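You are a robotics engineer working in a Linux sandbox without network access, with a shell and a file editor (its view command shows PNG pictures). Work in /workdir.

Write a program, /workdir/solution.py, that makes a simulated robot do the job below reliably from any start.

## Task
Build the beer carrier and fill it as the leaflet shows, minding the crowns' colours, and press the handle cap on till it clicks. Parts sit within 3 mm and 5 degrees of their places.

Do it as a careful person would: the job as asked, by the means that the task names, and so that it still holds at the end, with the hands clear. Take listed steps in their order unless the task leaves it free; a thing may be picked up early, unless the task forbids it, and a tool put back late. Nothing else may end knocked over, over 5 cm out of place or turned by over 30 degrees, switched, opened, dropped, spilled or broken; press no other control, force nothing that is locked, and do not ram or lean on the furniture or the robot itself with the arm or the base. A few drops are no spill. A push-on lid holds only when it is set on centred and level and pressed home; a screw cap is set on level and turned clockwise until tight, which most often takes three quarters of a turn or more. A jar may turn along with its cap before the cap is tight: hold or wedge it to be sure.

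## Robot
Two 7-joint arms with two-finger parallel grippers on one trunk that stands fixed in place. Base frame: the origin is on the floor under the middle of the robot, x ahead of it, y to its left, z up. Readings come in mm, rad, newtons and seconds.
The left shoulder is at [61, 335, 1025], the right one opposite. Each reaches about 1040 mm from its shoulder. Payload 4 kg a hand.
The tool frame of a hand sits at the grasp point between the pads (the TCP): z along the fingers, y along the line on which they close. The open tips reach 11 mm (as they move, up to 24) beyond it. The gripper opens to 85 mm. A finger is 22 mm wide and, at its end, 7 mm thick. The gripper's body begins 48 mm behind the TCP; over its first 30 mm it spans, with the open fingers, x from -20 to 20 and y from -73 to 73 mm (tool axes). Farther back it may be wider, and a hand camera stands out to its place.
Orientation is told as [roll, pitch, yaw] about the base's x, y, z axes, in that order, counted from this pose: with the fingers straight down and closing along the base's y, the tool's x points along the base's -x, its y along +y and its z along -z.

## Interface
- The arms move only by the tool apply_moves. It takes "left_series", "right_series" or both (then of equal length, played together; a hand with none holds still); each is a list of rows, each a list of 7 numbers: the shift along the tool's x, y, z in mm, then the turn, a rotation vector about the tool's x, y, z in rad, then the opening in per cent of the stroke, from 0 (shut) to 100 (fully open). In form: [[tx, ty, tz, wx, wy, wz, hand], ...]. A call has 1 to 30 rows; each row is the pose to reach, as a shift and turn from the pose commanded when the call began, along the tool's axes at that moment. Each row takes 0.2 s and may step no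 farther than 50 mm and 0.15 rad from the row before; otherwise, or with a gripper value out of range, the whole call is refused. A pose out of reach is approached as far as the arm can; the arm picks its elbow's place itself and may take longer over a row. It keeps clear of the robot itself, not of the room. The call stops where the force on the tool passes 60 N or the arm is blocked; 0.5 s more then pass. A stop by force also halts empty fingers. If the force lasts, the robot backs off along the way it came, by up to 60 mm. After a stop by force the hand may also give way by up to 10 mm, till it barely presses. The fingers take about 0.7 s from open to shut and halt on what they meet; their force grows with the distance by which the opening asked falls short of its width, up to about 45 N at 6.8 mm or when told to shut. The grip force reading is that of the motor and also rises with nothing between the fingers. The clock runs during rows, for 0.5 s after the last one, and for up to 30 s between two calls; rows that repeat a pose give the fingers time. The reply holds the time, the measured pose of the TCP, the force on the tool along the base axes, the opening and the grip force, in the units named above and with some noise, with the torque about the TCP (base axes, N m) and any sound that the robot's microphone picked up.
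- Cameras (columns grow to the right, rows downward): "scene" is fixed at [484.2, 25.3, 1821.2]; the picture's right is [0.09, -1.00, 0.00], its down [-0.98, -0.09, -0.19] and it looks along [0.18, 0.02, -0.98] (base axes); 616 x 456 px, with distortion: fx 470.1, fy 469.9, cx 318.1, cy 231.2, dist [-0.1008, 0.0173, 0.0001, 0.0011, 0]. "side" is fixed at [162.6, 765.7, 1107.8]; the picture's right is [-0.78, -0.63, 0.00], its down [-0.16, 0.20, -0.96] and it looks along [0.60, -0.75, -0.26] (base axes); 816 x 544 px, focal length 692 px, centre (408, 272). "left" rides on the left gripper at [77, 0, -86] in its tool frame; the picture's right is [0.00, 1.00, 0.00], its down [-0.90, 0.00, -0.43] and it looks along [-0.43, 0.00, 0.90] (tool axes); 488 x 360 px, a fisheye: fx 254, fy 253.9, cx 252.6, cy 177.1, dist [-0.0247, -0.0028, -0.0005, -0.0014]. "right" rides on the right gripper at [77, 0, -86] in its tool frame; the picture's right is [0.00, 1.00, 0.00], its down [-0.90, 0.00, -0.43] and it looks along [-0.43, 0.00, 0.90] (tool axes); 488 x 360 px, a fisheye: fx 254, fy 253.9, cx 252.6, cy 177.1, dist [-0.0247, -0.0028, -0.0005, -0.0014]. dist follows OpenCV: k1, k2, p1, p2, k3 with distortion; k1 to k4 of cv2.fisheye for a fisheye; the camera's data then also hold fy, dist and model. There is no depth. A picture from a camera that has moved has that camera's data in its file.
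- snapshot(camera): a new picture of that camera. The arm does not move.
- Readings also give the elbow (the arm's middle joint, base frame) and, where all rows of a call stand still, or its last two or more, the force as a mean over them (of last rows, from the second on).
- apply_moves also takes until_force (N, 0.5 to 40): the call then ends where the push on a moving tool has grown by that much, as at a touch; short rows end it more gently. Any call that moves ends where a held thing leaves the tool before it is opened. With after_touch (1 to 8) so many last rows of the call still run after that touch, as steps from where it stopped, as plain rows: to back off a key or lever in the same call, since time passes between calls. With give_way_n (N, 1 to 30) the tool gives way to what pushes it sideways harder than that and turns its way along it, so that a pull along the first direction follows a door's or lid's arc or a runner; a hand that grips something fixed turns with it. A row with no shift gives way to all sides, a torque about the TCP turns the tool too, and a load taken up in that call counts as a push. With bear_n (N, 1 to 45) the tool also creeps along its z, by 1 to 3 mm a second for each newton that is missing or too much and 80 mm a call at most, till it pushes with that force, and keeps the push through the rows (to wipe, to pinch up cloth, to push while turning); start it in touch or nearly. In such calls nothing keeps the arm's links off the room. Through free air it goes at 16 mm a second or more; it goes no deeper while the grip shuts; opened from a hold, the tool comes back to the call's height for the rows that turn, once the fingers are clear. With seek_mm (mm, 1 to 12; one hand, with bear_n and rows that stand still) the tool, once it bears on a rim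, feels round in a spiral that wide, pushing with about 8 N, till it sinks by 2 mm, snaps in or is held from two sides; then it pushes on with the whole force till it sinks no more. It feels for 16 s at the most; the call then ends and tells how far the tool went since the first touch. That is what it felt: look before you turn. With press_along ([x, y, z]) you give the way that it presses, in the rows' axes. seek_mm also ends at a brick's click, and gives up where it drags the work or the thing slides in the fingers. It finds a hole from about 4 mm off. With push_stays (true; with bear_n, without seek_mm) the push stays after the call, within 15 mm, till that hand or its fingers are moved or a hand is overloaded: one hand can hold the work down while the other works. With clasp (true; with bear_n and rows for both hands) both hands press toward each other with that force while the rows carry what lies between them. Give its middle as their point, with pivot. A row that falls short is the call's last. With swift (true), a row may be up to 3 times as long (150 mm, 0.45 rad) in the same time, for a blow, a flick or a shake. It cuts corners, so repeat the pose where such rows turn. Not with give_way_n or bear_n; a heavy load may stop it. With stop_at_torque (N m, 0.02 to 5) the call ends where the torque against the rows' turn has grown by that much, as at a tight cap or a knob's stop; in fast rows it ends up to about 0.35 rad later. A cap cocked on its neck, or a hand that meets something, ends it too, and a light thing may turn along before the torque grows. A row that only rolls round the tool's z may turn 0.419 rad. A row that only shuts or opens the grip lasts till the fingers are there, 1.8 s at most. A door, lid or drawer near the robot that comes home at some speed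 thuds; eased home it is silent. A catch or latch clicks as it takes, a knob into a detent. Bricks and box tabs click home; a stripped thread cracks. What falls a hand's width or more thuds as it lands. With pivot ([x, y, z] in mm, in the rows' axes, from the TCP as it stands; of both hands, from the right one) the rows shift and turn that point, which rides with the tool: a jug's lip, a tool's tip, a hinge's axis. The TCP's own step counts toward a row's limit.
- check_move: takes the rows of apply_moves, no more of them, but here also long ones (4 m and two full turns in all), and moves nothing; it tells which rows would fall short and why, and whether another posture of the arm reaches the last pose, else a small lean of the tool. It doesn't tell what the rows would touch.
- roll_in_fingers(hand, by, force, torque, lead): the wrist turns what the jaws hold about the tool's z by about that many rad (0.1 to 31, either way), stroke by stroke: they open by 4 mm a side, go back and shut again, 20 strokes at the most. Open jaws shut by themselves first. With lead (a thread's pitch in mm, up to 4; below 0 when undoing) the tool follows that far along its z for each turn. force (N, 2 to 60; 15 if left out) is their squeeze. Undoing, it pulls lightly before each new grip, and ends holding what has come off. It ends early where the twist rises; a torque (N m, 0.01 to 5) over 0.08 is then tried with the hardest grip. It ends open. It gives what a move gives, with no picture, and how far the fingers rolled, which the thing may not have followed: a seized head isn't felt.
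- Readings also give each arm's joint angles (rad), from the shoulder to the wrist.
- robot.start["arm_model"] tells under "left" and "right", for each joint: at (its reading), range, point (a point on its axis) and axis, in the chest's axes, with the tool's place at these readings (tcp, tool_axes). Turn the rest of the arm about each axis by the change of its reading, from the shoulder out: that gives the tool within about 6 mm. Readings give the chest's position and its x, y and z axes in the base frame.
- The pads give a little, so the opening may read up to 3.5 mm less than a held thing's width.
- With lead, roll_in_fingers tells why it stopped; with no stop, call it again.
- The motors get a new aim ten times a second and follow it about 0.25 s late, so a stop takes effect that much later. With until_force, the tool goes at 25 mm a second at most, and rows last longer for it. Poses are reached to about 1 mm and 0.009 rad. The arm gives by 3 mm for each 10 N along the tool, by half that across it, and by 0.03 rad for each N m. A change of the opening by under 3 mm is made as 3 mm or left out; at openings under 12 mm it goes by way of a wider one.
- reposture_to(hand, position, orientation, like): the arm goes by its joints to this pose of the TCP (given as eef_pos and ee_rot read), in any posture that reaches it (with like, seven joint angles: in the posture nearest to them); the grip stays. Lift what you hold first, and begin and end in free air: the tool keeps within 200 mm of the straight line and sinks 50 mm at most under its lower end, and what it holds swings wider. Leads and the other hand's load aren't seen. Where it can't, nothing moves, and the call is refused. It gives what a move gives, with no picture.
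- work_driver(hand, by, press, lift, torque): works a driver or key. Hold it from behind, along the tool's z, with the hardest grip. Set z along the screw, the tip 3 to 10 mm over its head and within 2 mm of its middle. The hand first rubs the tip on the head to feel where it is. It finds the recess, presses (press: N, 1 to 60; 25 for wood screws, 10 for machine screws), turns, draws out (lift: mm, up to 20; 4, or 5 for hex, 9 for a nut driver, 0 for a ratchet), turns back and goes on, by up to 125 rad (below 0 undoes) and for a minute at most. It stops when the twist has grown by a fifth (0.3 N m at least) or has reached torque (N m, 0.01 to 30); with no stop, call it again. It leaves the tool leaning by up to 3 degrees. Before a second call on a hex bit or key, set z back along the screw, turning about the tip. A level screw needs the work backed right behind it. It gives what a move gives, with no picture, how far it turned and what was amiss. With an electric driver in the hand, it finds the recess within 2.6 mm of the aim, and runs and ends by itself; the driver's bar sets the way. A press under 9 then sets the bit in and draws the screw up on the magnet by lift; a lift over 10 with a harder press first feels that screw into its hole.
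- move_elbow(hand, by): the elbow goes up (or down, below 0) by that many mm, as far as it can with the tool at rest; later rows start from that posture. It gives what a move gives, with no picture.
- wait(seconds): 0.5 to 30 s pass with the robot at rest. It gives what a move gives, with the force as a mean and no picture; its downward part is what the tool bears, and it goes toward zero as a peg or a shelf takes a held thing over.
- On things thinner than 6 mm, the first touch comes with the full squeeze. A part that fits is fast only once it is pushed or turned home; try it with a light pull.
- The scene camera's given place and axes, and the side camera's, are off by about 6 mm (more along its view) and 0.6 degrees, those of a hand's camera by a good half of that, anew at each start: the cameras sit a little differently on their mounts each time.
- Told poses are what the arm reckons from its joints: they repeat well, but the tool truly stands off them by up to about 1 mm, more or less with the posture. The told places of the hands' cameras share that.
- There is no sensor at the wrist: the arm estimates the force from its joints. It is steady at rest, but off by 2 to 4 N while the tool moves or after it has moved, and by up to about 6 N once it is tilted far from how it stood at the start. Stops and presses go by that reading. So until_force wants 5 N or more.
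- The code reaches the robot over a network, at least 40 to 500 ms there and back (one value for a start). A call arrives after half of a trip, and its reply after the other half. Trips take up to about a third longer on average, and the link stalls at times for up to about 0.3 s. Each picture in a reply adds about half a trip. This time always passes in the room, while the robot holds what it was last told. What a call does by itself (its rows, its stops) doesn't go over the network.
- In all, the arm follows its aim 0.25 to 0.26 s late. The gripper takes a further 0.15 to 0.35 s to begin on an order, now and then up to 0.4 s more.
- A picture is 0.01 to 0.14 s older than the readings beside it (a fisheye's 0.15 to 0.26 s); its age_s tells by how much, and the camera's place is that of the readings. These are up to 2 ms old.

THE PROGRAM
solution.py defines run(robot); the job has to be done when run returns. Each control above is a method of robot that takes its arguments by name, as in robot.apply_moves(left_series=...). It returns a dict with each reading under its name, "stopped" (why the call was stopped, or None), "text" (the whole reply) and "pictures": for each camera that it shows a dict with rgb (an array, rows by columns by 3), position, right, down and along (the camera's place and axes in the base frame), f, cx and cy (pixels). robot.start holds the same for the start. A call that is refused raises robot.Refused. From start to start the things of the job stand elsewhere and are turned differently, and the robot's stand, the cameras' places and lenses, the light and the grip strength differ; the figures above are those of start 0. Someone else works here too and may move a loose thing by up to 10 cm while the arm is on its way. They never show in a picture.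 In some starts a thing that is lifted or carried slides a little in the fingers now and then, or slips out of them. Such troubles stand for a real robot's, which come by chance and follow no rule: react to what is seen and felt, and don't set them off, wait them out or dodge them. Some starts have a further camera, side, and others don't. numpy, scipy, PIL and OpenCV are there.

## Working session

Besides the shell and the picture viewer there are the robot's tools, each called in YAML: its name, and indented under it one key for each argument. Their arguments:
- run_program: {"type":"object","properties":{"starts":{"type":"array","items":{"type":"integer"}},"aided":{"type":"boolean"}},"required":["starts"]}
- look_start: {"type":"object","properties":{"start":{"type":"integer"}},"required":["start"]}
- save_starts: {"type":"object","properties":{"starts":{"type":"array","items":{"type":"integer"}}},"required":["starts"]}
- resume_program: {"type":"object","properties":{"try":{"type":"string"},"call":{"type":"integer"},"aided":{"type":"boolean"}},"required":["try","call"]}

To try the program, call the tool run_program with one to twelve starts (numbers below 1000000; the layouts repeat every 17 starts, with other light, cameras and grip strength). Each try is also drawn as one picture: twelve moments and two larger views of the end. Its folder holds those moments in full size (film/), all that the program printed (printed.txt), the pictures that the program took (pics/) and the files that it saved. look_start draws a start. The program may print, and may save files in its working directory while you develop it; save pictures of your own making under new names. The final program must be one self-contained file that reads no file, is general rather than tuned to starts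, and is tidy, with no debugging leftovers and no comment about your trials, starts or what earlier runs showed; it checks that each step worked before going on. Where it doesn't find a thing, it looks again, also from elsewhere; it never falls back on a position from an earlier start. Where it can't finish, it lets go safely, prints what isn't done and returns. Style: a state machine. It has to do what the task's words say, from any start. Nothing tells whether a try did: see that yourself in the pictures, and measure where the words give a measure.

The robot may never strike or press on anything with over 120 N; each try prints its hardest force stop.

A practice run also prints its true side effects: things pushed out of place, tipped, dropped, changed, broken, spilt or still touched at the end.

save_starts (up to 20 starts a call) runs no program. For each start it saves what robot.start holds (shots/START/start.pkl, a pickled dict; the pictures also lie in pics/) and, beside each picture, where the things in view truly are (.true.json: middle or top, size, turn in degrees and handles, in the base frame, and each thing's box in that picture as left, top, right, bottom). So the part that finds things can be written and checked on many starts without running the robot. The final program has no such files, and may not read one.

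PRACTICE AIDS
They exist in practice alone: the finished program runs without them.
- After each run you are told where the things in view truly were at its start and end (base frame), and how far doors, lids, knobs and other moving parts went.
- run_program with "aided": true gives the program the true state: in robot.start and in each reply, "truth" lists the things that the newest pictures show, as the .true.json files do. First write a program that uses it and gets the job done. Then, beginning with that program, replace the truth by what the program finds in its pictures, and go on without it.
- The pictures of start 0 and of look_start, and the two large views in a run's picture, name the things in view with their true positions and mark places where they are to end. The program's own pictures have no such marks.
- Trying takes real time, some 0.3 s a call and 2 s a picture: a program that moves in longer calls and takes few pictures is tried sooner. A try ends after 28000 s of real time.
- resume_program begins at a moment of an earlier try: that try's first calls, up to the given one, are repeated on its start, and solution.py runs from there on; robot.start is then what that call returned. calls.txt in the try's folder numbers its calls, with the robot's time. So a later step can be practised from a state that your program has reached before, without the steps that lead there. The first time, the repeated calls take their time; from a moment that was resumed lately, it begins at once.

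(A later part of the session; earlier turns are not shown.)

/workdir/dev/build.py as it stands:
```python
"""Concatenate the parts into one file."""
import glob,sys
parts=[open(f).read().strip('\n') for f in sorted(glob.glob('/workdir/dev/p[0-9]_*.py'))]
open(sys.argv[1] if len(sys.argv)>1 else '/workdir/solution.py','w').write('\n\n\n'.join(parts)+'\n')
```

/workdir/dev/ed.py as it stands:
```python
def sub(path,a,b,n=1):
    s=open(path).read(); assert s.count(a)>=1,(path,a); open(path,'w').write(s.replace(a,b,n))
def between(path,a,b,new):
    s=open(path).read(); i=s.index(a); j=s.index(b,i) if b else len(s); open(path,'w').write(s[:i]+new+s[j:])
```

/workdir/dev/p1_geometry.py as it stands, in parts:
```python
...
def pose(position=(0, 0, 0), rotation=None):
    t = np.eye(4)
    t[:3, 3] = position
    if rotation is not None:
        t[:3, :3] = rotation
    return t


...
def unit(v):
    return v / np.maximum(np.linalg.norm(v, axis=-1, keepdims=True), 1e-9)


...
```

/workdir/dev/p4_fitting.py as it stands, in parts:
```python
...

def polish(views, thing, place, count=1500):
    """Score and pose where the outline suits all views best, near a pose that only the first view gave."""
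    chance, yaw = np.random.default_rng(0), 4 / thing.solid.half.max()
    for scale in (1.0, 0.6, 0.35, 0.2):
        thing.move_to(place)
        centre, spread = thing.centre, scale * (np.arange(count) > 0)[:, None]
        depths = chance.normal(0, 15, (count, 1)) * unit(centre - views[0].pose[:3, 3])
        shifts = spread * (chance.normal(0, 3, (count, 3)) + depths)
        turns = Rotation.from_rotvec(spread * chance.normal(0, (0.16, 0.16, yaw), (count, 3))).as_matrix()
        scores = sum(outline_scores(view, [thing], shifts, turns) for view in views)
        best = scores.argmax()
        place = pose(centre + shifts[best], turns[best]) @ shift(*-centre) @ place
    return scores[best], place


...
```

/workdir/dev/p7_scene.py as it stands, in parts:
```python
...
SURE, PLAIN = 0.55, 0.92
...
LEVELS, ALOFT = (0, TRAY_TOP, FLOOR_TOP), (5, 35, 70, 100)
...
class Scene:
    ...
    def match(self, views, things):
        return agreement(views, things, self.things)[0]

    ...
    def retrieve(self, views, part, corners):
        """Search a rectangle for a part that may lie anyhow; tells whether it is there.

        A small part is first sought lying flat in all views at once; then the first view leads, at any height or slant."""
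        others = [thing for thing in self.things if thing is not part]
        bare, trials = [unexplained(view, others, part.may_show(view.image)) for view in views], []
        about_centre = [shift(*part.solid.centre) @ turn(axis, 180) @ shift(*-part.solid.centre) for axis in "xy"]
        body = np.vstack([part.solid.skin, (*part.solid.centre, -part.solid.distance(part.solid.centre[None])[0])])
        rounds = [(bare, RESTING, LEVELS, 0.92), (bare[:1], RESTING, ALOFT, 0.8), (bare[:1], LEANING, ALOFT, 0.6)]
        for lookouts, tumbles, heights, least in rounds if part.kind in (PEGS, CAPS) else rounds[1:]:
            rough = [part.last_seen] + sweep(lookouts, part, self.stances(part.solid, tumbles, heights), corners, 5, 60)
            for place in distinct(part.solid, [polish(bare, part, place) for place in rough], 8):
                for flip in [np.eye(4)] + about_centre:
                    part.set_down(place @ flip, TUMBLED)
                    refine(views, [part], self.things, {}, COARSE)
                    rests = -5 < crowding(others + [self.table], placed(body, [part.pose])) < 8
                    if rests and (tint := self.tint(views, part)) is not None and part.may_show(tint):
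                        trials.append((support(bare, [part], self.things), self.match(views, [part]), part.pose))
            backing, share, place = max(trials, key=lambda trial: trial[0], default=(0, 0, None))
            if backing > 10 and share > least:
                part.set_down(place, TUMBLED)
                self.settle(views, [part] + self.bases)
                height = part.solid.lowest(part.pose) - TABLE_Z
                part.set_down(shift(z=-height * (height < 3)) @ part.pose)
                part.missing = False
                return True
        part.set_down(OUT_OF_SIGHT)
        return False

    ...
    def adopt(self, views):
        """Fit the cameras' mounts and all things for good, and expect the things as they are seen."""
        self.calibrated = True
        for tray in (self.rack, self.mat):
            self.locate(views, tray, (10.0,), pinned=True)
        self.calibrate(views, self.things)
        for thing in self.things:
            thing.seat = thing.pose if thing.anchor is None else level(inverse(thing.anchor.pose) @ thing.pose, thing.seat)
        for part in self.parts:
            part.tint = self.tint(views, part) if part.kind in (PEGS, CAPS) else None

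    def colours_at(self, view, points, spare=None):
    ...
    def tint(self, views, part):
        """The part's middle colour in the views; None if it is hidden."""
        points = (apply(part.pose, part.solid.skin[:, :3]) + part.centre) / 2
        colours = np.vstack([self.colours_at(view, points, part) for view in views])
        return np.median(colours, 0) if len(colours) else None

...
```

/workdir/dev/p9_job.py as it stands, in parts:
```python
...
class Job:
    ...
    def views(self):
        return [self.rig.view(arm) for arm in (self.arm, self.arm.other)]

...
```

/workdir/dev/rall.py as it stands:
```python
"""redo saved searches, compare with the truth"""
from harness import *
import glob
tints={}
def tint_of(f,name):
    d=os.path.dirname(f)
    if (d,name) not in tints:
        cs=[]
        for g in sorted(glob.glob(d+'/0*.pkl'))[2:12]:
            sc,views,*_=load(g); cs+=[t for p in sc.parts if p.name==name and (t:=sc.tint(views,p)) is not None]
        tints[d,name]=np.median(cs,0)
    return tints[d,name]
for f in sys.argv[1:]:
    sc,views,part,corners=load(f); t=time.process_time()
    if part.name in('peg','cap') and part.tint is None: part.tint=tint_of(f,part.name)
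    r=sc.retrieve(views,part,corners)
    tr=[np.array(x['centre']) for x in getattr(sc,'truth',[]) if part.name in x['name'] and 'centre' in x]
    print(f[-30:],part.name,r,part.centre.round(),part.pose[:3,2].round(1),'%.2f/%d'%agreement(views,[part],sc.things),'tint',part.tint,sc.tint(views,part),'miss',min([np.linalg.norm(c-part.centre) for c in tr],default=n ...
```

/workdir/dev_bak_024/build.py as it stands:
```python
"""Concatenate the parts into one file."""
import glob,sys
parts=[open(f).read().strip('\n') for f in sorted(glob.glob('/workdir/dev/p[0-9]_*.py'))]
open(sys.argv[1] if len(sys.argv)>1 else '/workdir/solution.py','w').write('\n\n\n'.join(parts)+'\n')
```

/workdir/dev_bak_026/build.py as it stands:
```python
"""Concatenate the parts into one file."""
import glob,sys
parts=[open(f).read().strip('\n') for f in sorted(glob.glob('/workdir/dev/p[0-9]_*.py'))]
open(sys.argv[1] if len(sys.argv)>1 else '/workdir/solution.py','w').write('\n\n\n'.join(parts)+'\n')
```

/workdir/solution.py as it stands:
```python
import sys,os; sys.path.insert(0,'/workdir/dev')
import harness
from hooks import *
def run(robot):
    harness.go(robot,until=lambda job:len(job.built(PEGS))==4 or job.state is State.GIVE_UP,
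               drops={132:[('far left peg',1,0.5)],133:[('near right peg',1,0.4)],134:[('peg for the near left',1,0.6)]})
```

```bash
cd /workdir/dev; cat p9_job.py
```

```text
# ----------------------------------------------------------------------------
# The job as a state machine
# ----------------------------------------------------------------------------

MOST_TRIES, MOST_DRAGS, MOST_LOSSES, MOST_STATES = 8, 6, 5, 500
LEEWAY, STANDING_LEEWAY, TOP_LEEWAY, BENCH_LEEWAY = 3.2, 8.0, 5.0, 7.5
FEELERS = ((0, 0), (3.5, 0), (-3.5, 0), (0, 3.5), (0, -3.5), (4, 4), (-4, 4), (4, -4), (-4, -4))


class State(enum.Enum):
    """Each state is carried out by the job's method of that name, which returns the next state."""

    SURVEY = "survey"
    SET_FLOOR = "set_floor"
    CALIBRATE = "calibrate"
    READ_CROWNS = "read_crowns"
    CHOOSE = "choose"
    FETCH = "fetch"
    MEASURE = "measure"
    CARRY = "carry"
    ALIGN = "align"
    SLIDE_ON = "slide_on"
    LOWER = "lower"
    THREAD = "thread"
    PRESS_CAP = "press_cap"
    PUSH_CAP = "push_cap"
    RELEASE = "release"
    CHECK = "check"
    REGRIP = "regrip"
    BACK_OUT = "back_out"
    TRUE_UP = "true_up"
    SEARCH = "search"
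    RETRIEVE = "retrieve"
    FINISH = "finish"
    INSPECT = "inspect"
    GIVE_UP = "give_up"
    END = "end"


INSERTING = (State.ALIGN, State.SLIDE_ON, State.LOWER, State.THREAD)
CLOSING_UP = (State.PRESS_CAP, State.PUSH_CAP, State.FINISH, State.INSPECT)


class Job:
    def __init__(self, robot):
        self.rig = Rig(robot)
        self.scene = Scene(self.rig)
        self.steps = leaflet_steps()
        self.state, self.tries, self.drags_left = State.SURVEY, 0, MOST_DRAGS
        self.crowns_read = False
        self.shaken = False  # whether the end panels may have left their seats
        self.plan = None
        self.pressing = None  # the arm that holds the floor down
        self.lost = None  # the floor, rack or mat that is being searched for
        self.origin = None  # where the part in hand was taken from
        self.felt = self.proofs = None  # where the part was let go, and the views of it so far

    def run(self):
        for _ in range(MOST_STATES):
            self.advance()
            if self.state is State.END:
                return
        self.give_up()

    def advance(self):
        try:
            self.state = getattr(self, self.state.value)()
        except (Trouble, self.rig.robot.Refused, np.linalg.LinAlgError) as trouble:
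            self.state = self.note(trouble, self.remedy(trouble))

    def note(self, remark, following):
        print(f"{self.state.value}: {remark}")
        self.tries += 1
        return following if self.tries < MOST_TRIES else State.GIVE_UP

    def remedy(self, trouble):
        """The state that deals with a trouble."""
        thing = trouble.thing if isinstance(trouble, Lost) else None
        if isinstance(trouble, Slipped) and thing is self.part and self.state in INSERTING + (State.PRESS_CAP,):
            return State.RELEASE
        if self.state in CLOSING_UP:
            return State.GIVE_UP
        if thing in self.scene.bases:
            self.lost = thing
            return State.SEARCH
        if isinstance(trouble, Slipped) and self.state is State.FETCH and thing is self.part and not thing.astray:
            thing.set_down(self.origin)
        elif thing and thing not in (arm.held for arm in self.rig.arms):
            thing.write_off()
            self.proofs, self.tries = None, 0
            if thing.losses > MOST_LOSSES:
                return State.GIVE_UP
        elif self.state in INSERTING:
            return State.BACK_OUT
        elif self.state in (State.SURVEY, State.SEARCH, State.MEASURE):
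            return self.state
        return self.resume()

    def resume(self):
        """The state with which the job goes on."""
        if self.scene.missing:
            return State.RETRIEVE
        if self.proofs is not None:
            return State.CHECK
        if self.drags_left and self.off_bench():
            return State.SET_FLOOR
        if not self.scene.calibrated:
            return State.CALIBRATE
        if not self.crowns_read:
            return State.READ_CROWNS
        return State.TRUE_UP if self.shaken else State.CHOOSE

    def built(self, kind):
        """The steps of a kind that are done."""
        return [step for step in self.steps if step.kind is kind and step.part and not step.aside]

    # -- getting about --

    def bring(self, arm, ways, gap=None, spare=(), margin=2.0):
        """Take the arm to the beginning of the best way, the other arm making room if need be."""
        best = next(arm.options(ways, gap, spare, margin), None)
        if best is None:
            raise NoWay(f"the {arm.name} arm can't get there")
        try:
            arm.travel([ways[best[1]]], gap, spare, margin, thorough=False)
            return best[1]
        except NoWay:
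            if not self.busy(arm.other) and arm.other.held not in spare:
                self.park(arm.other)
            return arm.travel(ways, gap, spare, margin)

    def busy(self, arm):
        """Whether the arm holds a part in its seat."""
        return any(step.part is arm.held is not None and not step.aside for step in self.steps)

    def park(self, arm):
        self.stop_pressing(arm)
        slants = [arm.tool] if arm.held else [hand_pose((0, 0, 0), *slant) for slant in ((0, 20), (90, 0), (-90, 0), (180, -10))]
        arm.travel([(cost, [pose((x, arm.side * y, 1100), slant[:3, :3])])
                    for cost, x, y in ((0, 370, 430), (1, 470, 470), (1, 560, 500)) for slant in slants], margin=12)

    def viewpoints(self, target, distance, azimuth, tilt):
        return [(abs(aside) / 25 + abs(slant) / 25 + further / 100,
                 [looking(target, distance + further, azimuth + aside, min(tilt + slant, 85))])
                for aside in (0, -15, 15, -30, 30) for slant in (0, -15, 15) for further in (0, 50, 110)]

    def look(self, arm, target, distance, azimuth, tilt):
        self.stop_pressing(arm)
        self.bring(arm, self.viewpoints(target, distance, azimuth, tilt), margin=12)
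        return self.rig.view(arm)

    def press_floor(self, arm):
        """Hold the floor down with the shut fingertips."""
        floor, toward = self.scene.floor, 15 * np.sign(self.step.seat[1, 3])
        self.stop_pressing(arm)
        arm.open_to(0)
        touches = [(abs(tilt - 55) / 30 + abs(azimuth - toward) / 60,
                    floor.pose @ hand_pose((-10, 0, FLOOR_TOP + tip_reach(90 - tilt)), azimuth, tilt))
                   for tilt in (55, 65, 45) for azimuth in (0, 15, -15, 35, -35)]
        ways = [(cost, [shift(z=25) @ touch, shift(z=3) @ touch]) for cost, touch in touches]
        above = ways[arm.travel(ways, spare=[floor])][1][0]
        self.pressing = arm
        arm.line(shift(z=-19) @ above, until_force=15)
        arm.line(shift(z=-33) @ above, step=2)
        if arm.tool[2, 3] < above[2, 3] - 29:
            raise Lost(floor)

    def stop_pressing(self, arm):
        if self.pressing is arm:
            self.pressing = None
            arm.line(shift(z=30) @ arm.aim)

    # -- finding the kit --

    def overview(self, arm):
        """A picture from well above everything, from another place at each try."""
        self.stop_pressing(arm)
        again = self.tries % 3
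        place = (480 - 25 * again, arm.side * (190 + 45 * again), 1045 + 25 * again)
        self.bring(arm, [(0, [hand_pose(place, -8 * again * arm.side, 42)])], margin=10)
        return self.rig.view(arm)

    def survey(self):
        scene = self.scene
        left, right = [self.overview(arm) for arm in self.rig.arms]
        for view in (left, right):
            view.mount.read_fingers(view)
            view.pose = view.mounted
        for base, views, yaws, corners in (
                (scene.rack, [left], range(-16, 17, 4), ((580, 220), (840, 460))),
                (scene.mat, [right], range(-16, 17, 4), ((580, -400), (840, -160))),
                (scene.floor, [left, right], range(-45, 46, 5), ((560, -100), (820, 160)))):
            if not any(scene.find(view, base, [upright((0, 0, TABLE_Z), yaw) for yaw in yaws], corners) for view in views):
                raise Trouble(f"the {base.name} is not in sight")
        scene.settle([left], [scene.rack])
        scene.settle([right], [scene.mat])
        scene.calibrate([left, right], scene.rack.family + scene.mat.family)
        self.rig.things = scene.obstacles
        return State.SET_FLOOR

    def search(self):
        """Look for the floor, the rack or the mat, which somebody has moved."""
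        scene, base = self.scene, self.lost
        middle = base.pose[:2, 3]
        stances = [upright((0, 0, TABLE_Z), heading(base.pose) + yaw) for yaw in range(-45, 46, 5)]
        if not any(scene.find(self.overview(arm), base, stances, (middle - 125, middle + 125)) for arm in self.free_arms(middle[1])):
            raise Trouble(f"the {base.name} is not in sight")
        self.proofs = self.proofs and []
        return self.resume()

    def retrieve(self):
        """Look from three sides for a part that is missing: where it was last, and at later tries to the sides of that."""
        scene, part = self.scene, self.scene.missing[0]
        y = np.clip(apply(part.last_seen, part.solid.centre)[1] + (0, 0, 0, 280, -280, 0, 540, -540)[self.tries], -400, 460)
        arm, aside = self.free_arms(y)[0], 20 * ((self.tries + part.losses + 2) % 3 - 1)
        views, self.rig.things = [], scene.obstacles
        if not self.busy(arm.other):
            self.park(arm.other)
        arm.open_to(85)
        for azimuth, tilt in ((0, 15), (55, 50), (-55, 50)):
            with contextlib.suppress(NoWay):
                views.append(self.look(arm, (695, y, TABLE_Z + 30), 330, azimuth + aside, tilt))
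        for base in scene.bases:
            with contextlib.suppress(Lost):
                scene.follow(views, base)
        if len(views) < 2 or not scene.retrieve(views, part, ((TABLE_FRONT, y - 190), (885, y + 190))):
            raise Trouble(f"the {part.name} is not in sight")
        self.tries, self.rig.things = 0, scene.obstacles
        return self.resume()

    def free_arms(self, y):
        """The arms that hold nothing, the one nearer to a place first."""
        return sorted((arm for arm in self.rig.arms if arm.held is None), key=lambda arm: -arm.side * (y - 20))

    def bench(self):
        """Where both arms reach the carrier best: between rack and mat, level with their near parts."""
        left, right = apply(self.scene.rack.pose, (-100, -135, 0)), apply(self.scene.mat.pose, (-104, 135, 0))
        return shift(right[0], (left[1] + right[1]) / 2 - 5, TABLE_Z)

    def off_bench(self):
        """Whether the floor is away from the bench, while no peg bars its tenons yet."""
        away = offset(self.bench(), self.scene.floor.pose) * (0.7, 1, 0, 0, 0, 110)
        return np.linalg.norm(away) > BENCH_LEEWAY and not self.built(PEGS)

    def set_floor(self):
        """Drag the floor to the bench by one of its tenons."""
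        floor, bench, self.drags_left = self.scene.floor, self.bench(), self.drags_left - 1
        for arm in self.rig.arms:
            self.stop_pressing(arm)
            if arm.held is not None:
                self.park(arm)
        holds = [(grip.cost, end @ grip.tool, end @ grip.tool @ shift(z=-55)) for end in HALF_TURNS for grip in FLOORS.grips]
        ways_in = [(cost, [floor.pose @ above, floor.pose @ grip]) for cost, grip, above in holds]
        ways = [(cost, way + [bench @ grip, bench @ above]) for (cost, grip, above), (_, way) in zip(holds, ways_in)]
        choices = [(cost, index, arm) for arm in self.free_arms(0) for index, way in enumerate(ways)
                   for cost, _, _ in first(arm.options([way], 50, floor.family, 3.0)) if any(arm.options([ways_in[index]], 50, [floor]))]
        if not choices:
            self.drags_left = 0
            raise NoWay("no tenon of the floor can be gripped")
        _, index, arm = min(choices, key=lambda choice: choice[0])
        arm.open_to(50)
        self.bring(arm, [ways[index]], spare=floor.family)
        self.scene.follow([self.rig.view(arm)], floor)
        _, grip, above = holds[index]
        self.close_on(arm, floor.pose @ grip, 30)
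        arm.line(bench @ grip, step=8, until_force=25)
        floor.put(level(arm.tool @ inverse(grip), bench))
        self.shaken = bool(floor.riders)
        arm.open_to(50)
        arm.line(floor.pose @ above)
        self.scene.follow([self.rig.view(arm)], floor)
        return self.resume()

    def calibrate(self):
        scene, views = self.scene, []
        middle = apply(scene.floor.pose, (20, 0, FLOOR_TOP))
        for arm, tray in ((self.rig.right, scene.mat), (self.rig.left, scene.rack)):
            arm.open_to(85)
            for target, distance, azimuth, tilt in (
                    (middle, 230, 90 * arm.side, -25), (middle, 250, 50 * arm.side, 35), (middle, 220, 0, 72),
                    (middle, 240, -60 * arm.side, 50), ((middle + 2 * tray.pose[:3, 3]) / 3 + (30, 0, 30), 400, 0, 45)):
                views.append(self.look(arm, target, distance, azimuth, tilt))
                arm.mount.read_fingers(views[-1])
                before = scene.floor.pose
                scene.follow(views[-1:], scene.floor)
                if len(views) > 1 and np.linalg.norm((scene.floor.pose - before)[:3, 3]) > 12:
                    raise Lost(scene.floor)
                for view in views[:-1]:
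                    view.pose = scene.floor.pose @ inverse(before) @ view.pose
                scene.calibrate(views, [scene.floor])
        scene.adopt(views)
        self.tries = 0
        return self.resume()

    def read_crowns(self):
        scene, views = self.scene, []
        bottles = [part for part in scene.parts if part.kind is BOTTLES]
        for azimuth, tilt in ((-30, 35), (0, 50), (30, 35), (-70, 20)):
            views.append(self.look(self.rig.right, apply(scene.mat.pose, (64, 0, 170)), 260, azimuth, tilt))
            scene.follow(views[-1:], scene.mat)
            for bottle in bottles:
                bottle.colour = scene.crown_colour(views, bottle)
            if collections.Counter(bottle.colour for bottle in bottles) == {"yellow": 2, "black": 2, "red": 2}:
                self.crowns_read = True
                return self.resume()
        raise Trouble("the crowns' colours are not clear")

    # -- one part after the other --

    @property
    def arm(self):
        return self.plan.arm

    @property
    def part(self):
        return self.plan.part

    @property
    def step(self):
        return self.plan.step

    def hemmed_in(self, part):
        """Whether the right hand can't take the part with the grip that puts it in."""
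        grip = part.kind.grips[0]
        return not any(self.rig.right.options(part.ways(grip), grip.width + part.kind.slack, [part], 2.5))

    def choose(self):
        step = next((step for step in self.steps if step.part is None), None)
        if step is None:
            return State.FINISH
        used, held = [each.part for each in self.steps], [arm.held for arm in self.rig.arms]
< truncated lines 332-423 >
...date from both hands' pictures.

        If the part's own hand does not see the carrier, the other hand also looks from above."""
        views, floor = self.views(), self.scene.floor
        if floor in bases and self.arm.other.held is None and agreement(views[:1], floor.family, self.scene.things)[1] < 40:
            self.post_helper((*self.step.vantage[:3], 25))
            views.append(self.rig.view(self.arm.other))
        self.part.hints = self.part.slips()
        self.scene.follow(views, *bases, trust=0.5 if self.tries or self.part.astray else 1.0)

    def in_sight(self):
        return [self.part] if self.step.aside else [self.scene.floor, self.part]

    def approach(self, place):
        goal = self.hand_at(place)
        if not np.allclose(goal, self.arm.aim, atol=0.002) and not self.arm.line(goal, step=5, until_force=10):
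            raise Trouble(f"the {self.part.name} met something on its way")

    def align(self):
        looks = (0,) * bool(self.tries or self.part.astray) + self.step.looks
        for index, place in enumerate(self.step.way[:-1]):
            if index:
                self.approach(place)
            if index in looks:
                if index == looks[0]:
                    self.post_helper()
                elif self.step.kind is PANELS:
                    with contextlib.suppress(NoWay):
                        self.press_floor(self.arm.other)
                self.watch(*self.in_sight())
                self.approach(place)
        if self.step.aside:
            return State.LOWER
        return {"end panel": State.SLIDE_ON, "handle": State.THREAD, "cap": State.PRESS_CAP}.get(self.part.name, State.LOWER)

    def short_of_seat(self):
        return apply(inverse(self.scene.floor.pose), self.part.pose[:3, 3]) - self.step.seat[:3, 3]

    def touch_down(self, place, step):
        """Lower the part to a place, and further if it has not met anything by then; tells how high it stays."""
        for depth in (3.5, 8, 14, 22):
            went = self.arm.line(self.hand_at(shift(z=-depth) @ place), step=step, until_force=10)
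            height = self.short_of_seat()[2]
            if not went or height > 1.5 - depth:
                return height
        raise Trouble(f"the {self.part.name} meets nothing to stand on")

    def slide_on(self):
        arm, seat = self.arm, self.step.seat
        outward = np.sign(seat[1, 3])
        height = self.touch_down(shift(y=42 * outward) @ seat, 1.2)
        self.part.put(shift(z=-height) @ self.part.pose)
        if abs(height) > 2.5:
            raise Trouble("the end panel does not meet the table where it should")
        arm.line(self.hand_at(shift(0, 41 * outward, 0.2) @ seat))
        arm.line(self.hand_at(shift(0, -8 * outward, 0.2) @ seat), step=2.5, until_force=10)
        if self.short_of_seat()[1] * outward > 0:
            raise Trouble("the end panel does not slide home")
        arm.line(self.hand_at(shift(0, -1.5 * outward, 0.2) @ seat), step=2)
        return State.RELEASE

    def lower(self):
        if self.touch_down(self.step.seat, 2.5) > (30 if self.step.aside else self.step.kind.engaged):
            raise Trouble(f"the {self.part.name} does not go down into its seat")
        if self.step.aside:
            self.arm.line(shift(z=(self.arm.tool - self.arm.aim)[2, 3]) @ self.arm.aim)
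        return State.RELEASE

    def thread(self):
        """Push the handle through the first hole, swing it round that till it aims at the second, and push on."""
        handle = self.part
        self.feel_through(228, 42, lambda y, z: shift(0, y, z))
        self.post_helper(((0, -80, HANDLE_Z), *self.step.vantage[1:]))
        self.watch(*self.in_sight())
        hole = apply(inverse(handle.pose) @ self.scene.floor.pose, (0, PANEL_Y, HANDLE_Z))
        handle.put(handle.pose @ shift(0, *hole[1:]))
        self.feel_through(26, 0, lambda y, z: shift(x=25) @ nudge((0, 0, 0, 0, -z / 204, y / 204)) @ shift(x=-25))
        self.step.part, self.tries = handle, 0
        return State.CHOOSE

    def feel_through(self, start, end, error):
        """Push the handle in from so far out to so far out; where its tip meets the panel, try a little to each side."""
        arm, handle, hold = self.arm, self.part, self.part.seat
        before, after = (shift(y=out) @ self.step.seat for out in (start, end))
        for y, z in FEELERS:
            handle.put(arm.tool @ hold @ error(y, z))
            arm.line(self.hand_at(before), self.hand_at(after), step=4, until_force=9)
            if self.short_of_seat()[1] < end + 2.5:
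                return
            arm.line(self.hand_at(before), step=8)
        handle.put(arm.tool @ hold)
        raise Trouble("the handle does not go through")

    def squeeze(self, home, overtravel):
        """Press towards the handle bit by bit, up to a little beyond the hand's home, till the cap snaps; tells whether it did.

        The hand on the knob makes up for its own give, and so keeps the handle still."""
        arm, backer, snaps = self.arm, self.arm.other, self.rig.snaps
        inward, held_at = self.scene.floor.pose[:3, 1], backer.tool[:3, 3]
        arm.line(shift(*-3 * inward) @ home, step=1.5, until_force=8)
        for _ in range(30):
            if self.rig.snaps > snaps or abs(arm.force @ inward) > 50 or (arm.tool - home)[:3, 3] @ inward > overtravel:
                break
            give = (backer.tool[:3, 3] - held_at) @ inward
            self.rig.together({arm: shift(*2.5 * inward) @ arm.aim, backer: shift(*-(give + 0.8) * inward) @ backer.aim})
        self.rig.together({each: shift(*((each.tool - each.aim)[:3, 3] @ inward) * inward) @ each.aim for each in self.rig.arms})
        return self.rig.snaps > snaps

    def press_cap(self):
        if self.squeeze(self.hand_at(self.step.seat), 5.5):
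            return State.RELEASE
        return self.note("the cap has not clicked", State.PUSH_CAP)

    def push_cap(self):
        """The grip was too weak for the cap: push it home with the shut fingertips."""
        arm, cap = self.arm, self.part
        self.release()
        arm.open_to(0)
        ways = self.step.ways(self.scene.floor, inverse(hand_pose((0, 0, cap.solid.box[1, 2] + 11 + linkage(0)[0]), 0, 0)))
        *_, home, away = ways[self.bring(arm, ways, spare=[cap], margin=0)][1]
        snapped = self.squeeze(home, 6.0)
        arm.line(away, step=8)
        if not snapped:
            raise Trouble("the cap does not click")
        return State.CHECK

    def open_up(self, arm, part):
        arm.held = None
        arm.open_to(arm.width + part.kind.slack)
        arm.line(arm.aim @ shift(z=-45), step=8)

    def let_go(self, arm, part, seat):
        """Open the hand and draw it back; the part is taken to be at a seat in the floor's frame."""
        part.rest_on(self.scene.floor, seat, FITTED).put(self.scene.floor.pose @ seat)
        self.open_up(arm, part)

    def release(self):
        self.felt, self.proofs = self.part.pose, []
        self.let_go(self.arm, self.part, self.step.seat)
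        return State.CHECK

    def check(self):
        """Measure the part by itself against the carrier; before it counts as amiss, look from a second place."""
        scene, part, step = self.scene, self.part, self.step
        if self.proofs:
            self.post_helper()
        self.proofs += self.views()
        seat = scene.floor.pose @ step.seat
        if step.aside:
            part.set_down(seat)
        else:
            part.rest_on(None, seat, part.kind.play).put(seat)
        part.hints = [self.felt]
        try:
            scene.follow(self.proofs, *self.in_sight())
        except Lost:
            part.rest_on(None if step.aside else scene.floor, step.seat, FITTED).put(self.felt)
            if len(self.proofs) > 4:
                raise
            return self.note(f"the {step.name} does not show in its place", State.CHECK)
        short = step.shortfall(inverse(scene.floor.pose) @ part.pose)
        if short > (STANDING_LEEWAY if part.kind is BOTTLES or step.aside else LEEWAY):
            following = State.REGRIP if len(self.proofs) > 2 else State.CHECK
            return self.note(f"the {step.name} is {short:.1f} mm short of its seat", following)
        if step.aside:
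            part.set_down(level(part.pose, seat))
        elif part.kind is HANDLES:
            return State.REGRIP
        else:
            part.rest_on(scene.floor, step.seat, STANDING if part.kind is BOTTLES else FITTED)
        part.astray = step.aside and seat[2, 2] < 0.5
        step.part, self.proofs, self.tries = part, None, 0
        return self.resume()

    def regrip(self):
        """Take hold of the part again where it is, by a usual grip, to put it in anew."""
        arm, part, self.proofs = self.arm, self.part, []
        width = part.kind.grips[0].width
        grips = [grip._replace(tool=symmetry @ grip.tool)
                 for grip in part.kind.grips for symmetry in part.kind.symmetries if grip.width == width]
        out = [part.pose] + [self.scene.floor.pose @ place for place in self.step.way[-2::-1]]
        ways = [(grip.cost, [part.pose @ grip.tool @ shift(z=-45)] + [place @ grip.tool for place in out]) for grip in grips]
        arm.open_to(width + part.kind.slack)
        self.plan = self.plan._replace(grip=grips[self.bring(arm, ways, spare=[part], margin=-3)], margin=-1)
        self.take(part.pose @ self.plan.grip.tool)
        self.proofs = None
        return State.BACK_OUT

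    def back_out(self):
        """Take the part back along its way, to try again."""
        way = [self.hand_at(place) for place in self.step.way]
        gaps = [min(np.linalg.norm((t - self.arm.aim)[:3, 3]) for t in [a] + stations([a, b], 1.0)) for a, b in zip(way, way[1:])]
        self.arm.line(*way[int(np.argmin(gaps))::-1], step=5, until_force=25)
        self.shaken = self.part.kind in (PEGS, RAILS) and not self.step.aside and not self.built(RAILS)
        return State.TRUE_UP if self.shaken else State.CARRY

    def true_up(self):
        """Measure the end panels, and set one that leans or has stayed behind into its seat again."""
        floor, self.shaken = self.scene.floor, False
        for step in self.built(PANELS):
            try:
                for _ in range(3):
                    foot, top = self.out_of_seat(step)
                    if foot < LEEWAY and abs(top - foot) < TOP_LEEWAY:
                        break
                    print(f"true_up: the {step.name} is {foot:.1f} mm out at its foot and {top:.1f} mm at its top")
                    self.reseat(step, 5.0 * (foot >= LEEWAY))
            except Lost as lost:
                if lost.thing is not step.part:
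                    raise
            finally:
                step.part.rest_on(floor, step.seat, FITTED).put(floor.pose @ step.seat)
        return self.resume()

    def out_of_seat(self, step):
        """How far outward of its seat an end panel stands, at its foot and at its top."""
        floor, panel = self.scene.floor, step.part
        arm = self.free_arms(panel.centre[1])[0]
        self.stop_pressing(arm)
        arm.open_to(85)
        views = [self.look(arm, apply(floor.pose @ step.seat, (0, 0, 100)), 300, azimuth, 70) for azimuth in (-25, 25)]
        panel.rest_on(None, floor.pose @ step.seat, PANELS.play).put(panel.expected)
        self.scene.follow(views, floor, panel)
        places = apply(inverse(floor.pose) @ panel.pose, ((0, 0, FLOOR_TOP), (0, 0, HANDLE_Z)))
        return np.abs(places[:, 1]) - PANEL_Y

    def reseat(self, step, overtravel):
        """Take an end panel by its top and move it to its seat, by way of a place a little further in."""
        panel, seat = step.part, self.scene.floor.pose @ step.seat
        tools = [(grip.cost, symmetry @ grip.tool) for grip in PANELS.grips for symmetry in PANELS.symmetries]
        ways = [(cost, [panel.pose @ tool @ shift(z=-45), panel.pose @ tool, seat @ tool]) for cost, tool in tools]
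        width = PANELS.grips[0].width
        arms = self.free_arms(panel.centre[1])
        arm = next((arm for arm in arms if any(arm.options(ways, width + PANELS.slack, [panel]))), arms[0])
        arm.open_to(width + PANELS.slack)
        _, grasp, home = ways[self.bring(arm, ways, spare=[panel])][1]
        self.close_on(arm, grasp, width)
        arm.line(shift(*overtravel * unit((self.scene.floor.pose - seat)[:3, 3])) @ home, step=2.5, until_force=12)
        arm.line(home, step=2)
        arm.open_to(width + PANELS.slack)
        arm.line(arm.aim @ shift(z=-45), step=8)

    def finish(self):
        """Let go of the handle, with its knob against the end panel."""
        for arm, step in itertools.product(self.rig.arms, self.steps):
            if arm.held is step.part and not step.aside:
                arm.line(self.scene.floor.pose @ step.seat @ inverse(step.part.seat), step=1.0, until_force=10)
                self.let_go(arm, step.part, step.seat)
        return State.INSPECT

    def inspect(self):
        """Look the carrier over from both sides, and take the hands away."""
        scene = self.scene
        for arm in self.rig.arms:
            arm.open_to(85)
        views = [self.look(arm, apply(scene.floor.pose, (0, 40 * arm.side, 140)), 330, -28 * arm.side, 62) for arm in self.rig.arms]
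        scene.follow(views, scene.floor)
        for step in self.steps:
            share, count = agreement(views, [step.part], scene.things)
            if count > 20 and share < 0.35 and not step.aside:
                print(f"The {step.name} does not show in its place.")
        for arm in self.rig.arms:
            self.park(arm)
        return State.END

    def give_up(self):
        """Set down what the hands hold, take them clear and tell what is not done."""
        for arm, action in itertools.product(self.rig.arms, (self.put_back, self.put_down, self.park)):
            with contextlib.suppress(Trouble, self.rig.robot.Refused):
                action(arm)
        print("Not done:", ", ".join(step.name for step in self.steps if step.part is None and not step.aside) or "the last look")
        return State.END

    def put_back(self, arm):
        """Bring a held part back over the place that it was taken from."""
        if (part := arm.held) and not self.busy(arm):
            grasps = [self.origin @ symmetry @ inverse(part.seat) for symmetry in part.kind.symmetries]
            self.bring(arm, [(0, [shift(z=part.kind.lift + 20) @ grasp, grasp]) for grasp in grasps], margin=-3)

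    def put_down(self, arm):
        """Lower a held part till it rests on something, and let go of it."""
        if part := arm.held:
            if not self.busy(arm):
                arm.line(shift(z=TABLE_Z - part.centre[2]) @ arm.aim, step=4, until_force=8)
            self.let_go(arm, part, inverse(self.scene.floor.pose) @ part.pose)


def run(robot):
    Job(robot).run()
```

```bash
cd /workdir/dev; cp -r /workdir/dev /workdir/dev_bak_030 2>/dev/null; python - <<'E'
from ed import *
sub('p4_fitting.py','''def polish(views, thing, place, count=1500):
    """Score and pose where the outline suits all views best, near a pose that only the first view gave."""
    chance, yaw = np.random.default_rng(0), 4 / thing.solid.half.max()
''','''def polish(views, thing, place, free, count=1500):
    """Score and pose where the outline suits all views best, near a rough pose; only a free thing may rise or tilt."""
    chance, yaw = np.random.default_rng(0), 4 / thing.solid.half.max()
''')
sub('p4_fitting.py','''        depths = chance.normal(0, 15, (count, 1)) * unit(centre - views[0].pose[:3, 3])
        shifts = spread * (chance.normal(0, 3, (count, 3)) + depths)
        turns = Rotation.from_rotvec(spread * chance.normal(0, (0.16, 0.16, yaw), (count, 3))).as_matrix()
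''','''        depths = chance.normal(0, 15 * free, (count, 1)) * unit(centre - views[0].pose[:3, 3])
        shifts = spread * (chance.normal(0, (3, 3, 3 * free), (count, 3)) + depths)
        turns = Rotation.from_rotvec(spread * chance.normal(0, (0.16 * free, 0.16 * free, yaw), (count, 3))).as_matrix()
''')
sub('p7_scene.py','''[polish(bare, part, place) for place in rough], 8):''','''[polish(bare, part, place, heights is ALOFT) for place in rough], 8):''')
sub('p7_scene.py','''        for part in self.parts:
            part.tint = self.tint(views, part) if part.kind in (PEGS, CAPS) else None
''','''        for kind in (PEGS, CAPS):
            parts = [part for part in self.parts if part.kind is kind]
            tints = [tint for part in parts if self.match(views, [part]) > SURE and (tint := self.tint(views, part)) is not None]
            for part in parts:
                part.tint = np.median(tints, 0) if tints else None
''')
E
ls /workdir/runs/029_start132/fit/R* /workdir/runs/029_start134/fit/R* /workdir/runs/024_start117/fit/R* /workdir/runs/014_start31/fit/R* /workdir/runs/027_start131/fit/R* 2>/dev/null
export OMP_NUM_THREADS=1
(timeout 500 python rall.py /workdir/runs/029_start132/fit/R0286* /workdir/runs/029_start134/fit/R* /workdir/runs/024_start117/fit/R* > /tmp/r1.txt 2>&1 &
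timeout 500 python rall.py /workdir/runs/014_start31/fit/R* > /tmp/r2.txt 2>&1; wait); cat /tmp/r1.txt /tmp/r2.txt
```

```text
/workdir/runs/014_start31/fit/R0118_22.pkl
/workdir/runs/014_start31/fit/R0297_43.pkl
/workdir/runs/014_start31/fit/R0311_47.pkl
/workdir/runs/014_start31/fit/R0420_63.pkl
/workdir/runs/014_start31/fit/R0509_76.pkl
/workdir/runs/014_start31/fit/R0532_81.pkl
/workdir/runs/014_start31/fit/R0805_121.pkl
/workdir/runs/014_start31/fit/R0922_139.pkl
/workdir/runs/024_start117/fit/R0712_86.pkl
/workdir/runs/029_start132/fit/R0286_36.pkl
/workdir/runs/029_start132/fit/R0312_41.pkl
/workdir/runs/029_start132/fit/R0325_45.pkl
/workdir/runs/029_start132/fit/R0343_49.pkl
/workdir/runs/029_start132/fit/R0360_53.pkl
/workdir/runs/029_start132/fit/R0371_57.pkl
/workdir/runs/029_start132/fit/R0387_61.pkl
/workdir/runs/029_start132/fit/R0405_65.pkl
/workdir/runs/029_start134/fit/R0129_20.pkl
/029_start132/fit/R0286_36.pkl peg True [690. 155. 747.] [ 0. -1. -0.] 0.81/83 tint [68.82 44.22 26.07] [103.92  69.59  46.34] miss 3.0 cpu 35
/029_start134/fit/R0129_20.pkl peg True [746.  20. 751.] [ 0.1  1.  -0. ] 0.98/122 tint [71.86 45.61 25.64] [120.45  74.03  46.22] miss 1.0 cpu 36
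/024_start117/fit/R0712_86.pkl cap True [ 706. -368.  759.] [ 0. -0.  1.] 0.92/128 tint [ 60.87 104.55  63.72] [ 67.98 121.39  77.7 ] miss - cpu 42
s/014_start31/fit/R0118_22.pkl end panel True [705. 294. 815.] [-0. -1. -0.] 0.94/636 tint None [254.6  252.92 193.99] miss 1.0 cpu 161
s/014_start31/fit/R0297_43.pkl peg True [ 635. -175.  772.] [0. 0. 1.] 0.88/67 tint [81.78 46.75 24.89] [109.12  62.13  35.2 ] miss 2.0 cpu 33
s/014_start31/fit/R0311_47.pkl peg True [ 635. -174.  772.] [ 0. -0.  1.] 0.89/107 tint [81.78 46.75 24.89] [109.18  72.05  42.84] miss 2.0 cpu 49
s/014_start31/fit/R0420_63.pkl side rail True [704. 322. 780.] [-0. -0.  1.] 0.95/500 tint None [47.75 62.12 34.64] miss 3.0 cpu 134
s/014_start31/fit/R0509_76.pkl cross divider True [647. 186. 770.] [-0.  0.  1.] 0.98/256 tint None [174.88 136.27  73.33] miss 2.0 cpu 83
```

```bash
cd /workdir/dev; export OMP_NUM_THREADS=1; (timeout 400 python dry.py q 3 > /tmp/d1.txt 2>&1 & timeout 400 python dry.py q 11 > /tmp/d2.txt 2>&1; wait); tail -n 6 /tmp/d1.txt /tmp/d2.txt; python build.py; wc /workdir/solution.py; python -m pyflakes /workdir/solution.py 2>&1 | head; cp /workdir/solution.py /workdir/dev/solution_030.py.txt; awk 'length>135' /workdir/solution.py | wc -l
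```

```text
==> /tmp/d1.txt <==
handle cap                 r part18 grip0 cost 1.6 m2.5 | fetch 3x 6s cpu0.4 carry 2x 5s cpu0.3 len 317 off 0 top 962 inspect 9x 21s cpu0.4
start 3 done 21 of 21 transit 805s cpu 78s calls 537

==> /tmp/d2.txt <==
handle cap                 r part18 grip0 cost 1.6 m2.5 | fetch 3x 6s cpu0.4 carry 2x 5s cpu0.3 len 319 off 0 top 962 inspect 9x 21s cpu0.4
start 11 done 21 of 21 transit 816s cpu 88s calls 547
  2590  15946 132466 /workdir/solution.py
python3.13: No module named pyflakes
1
```

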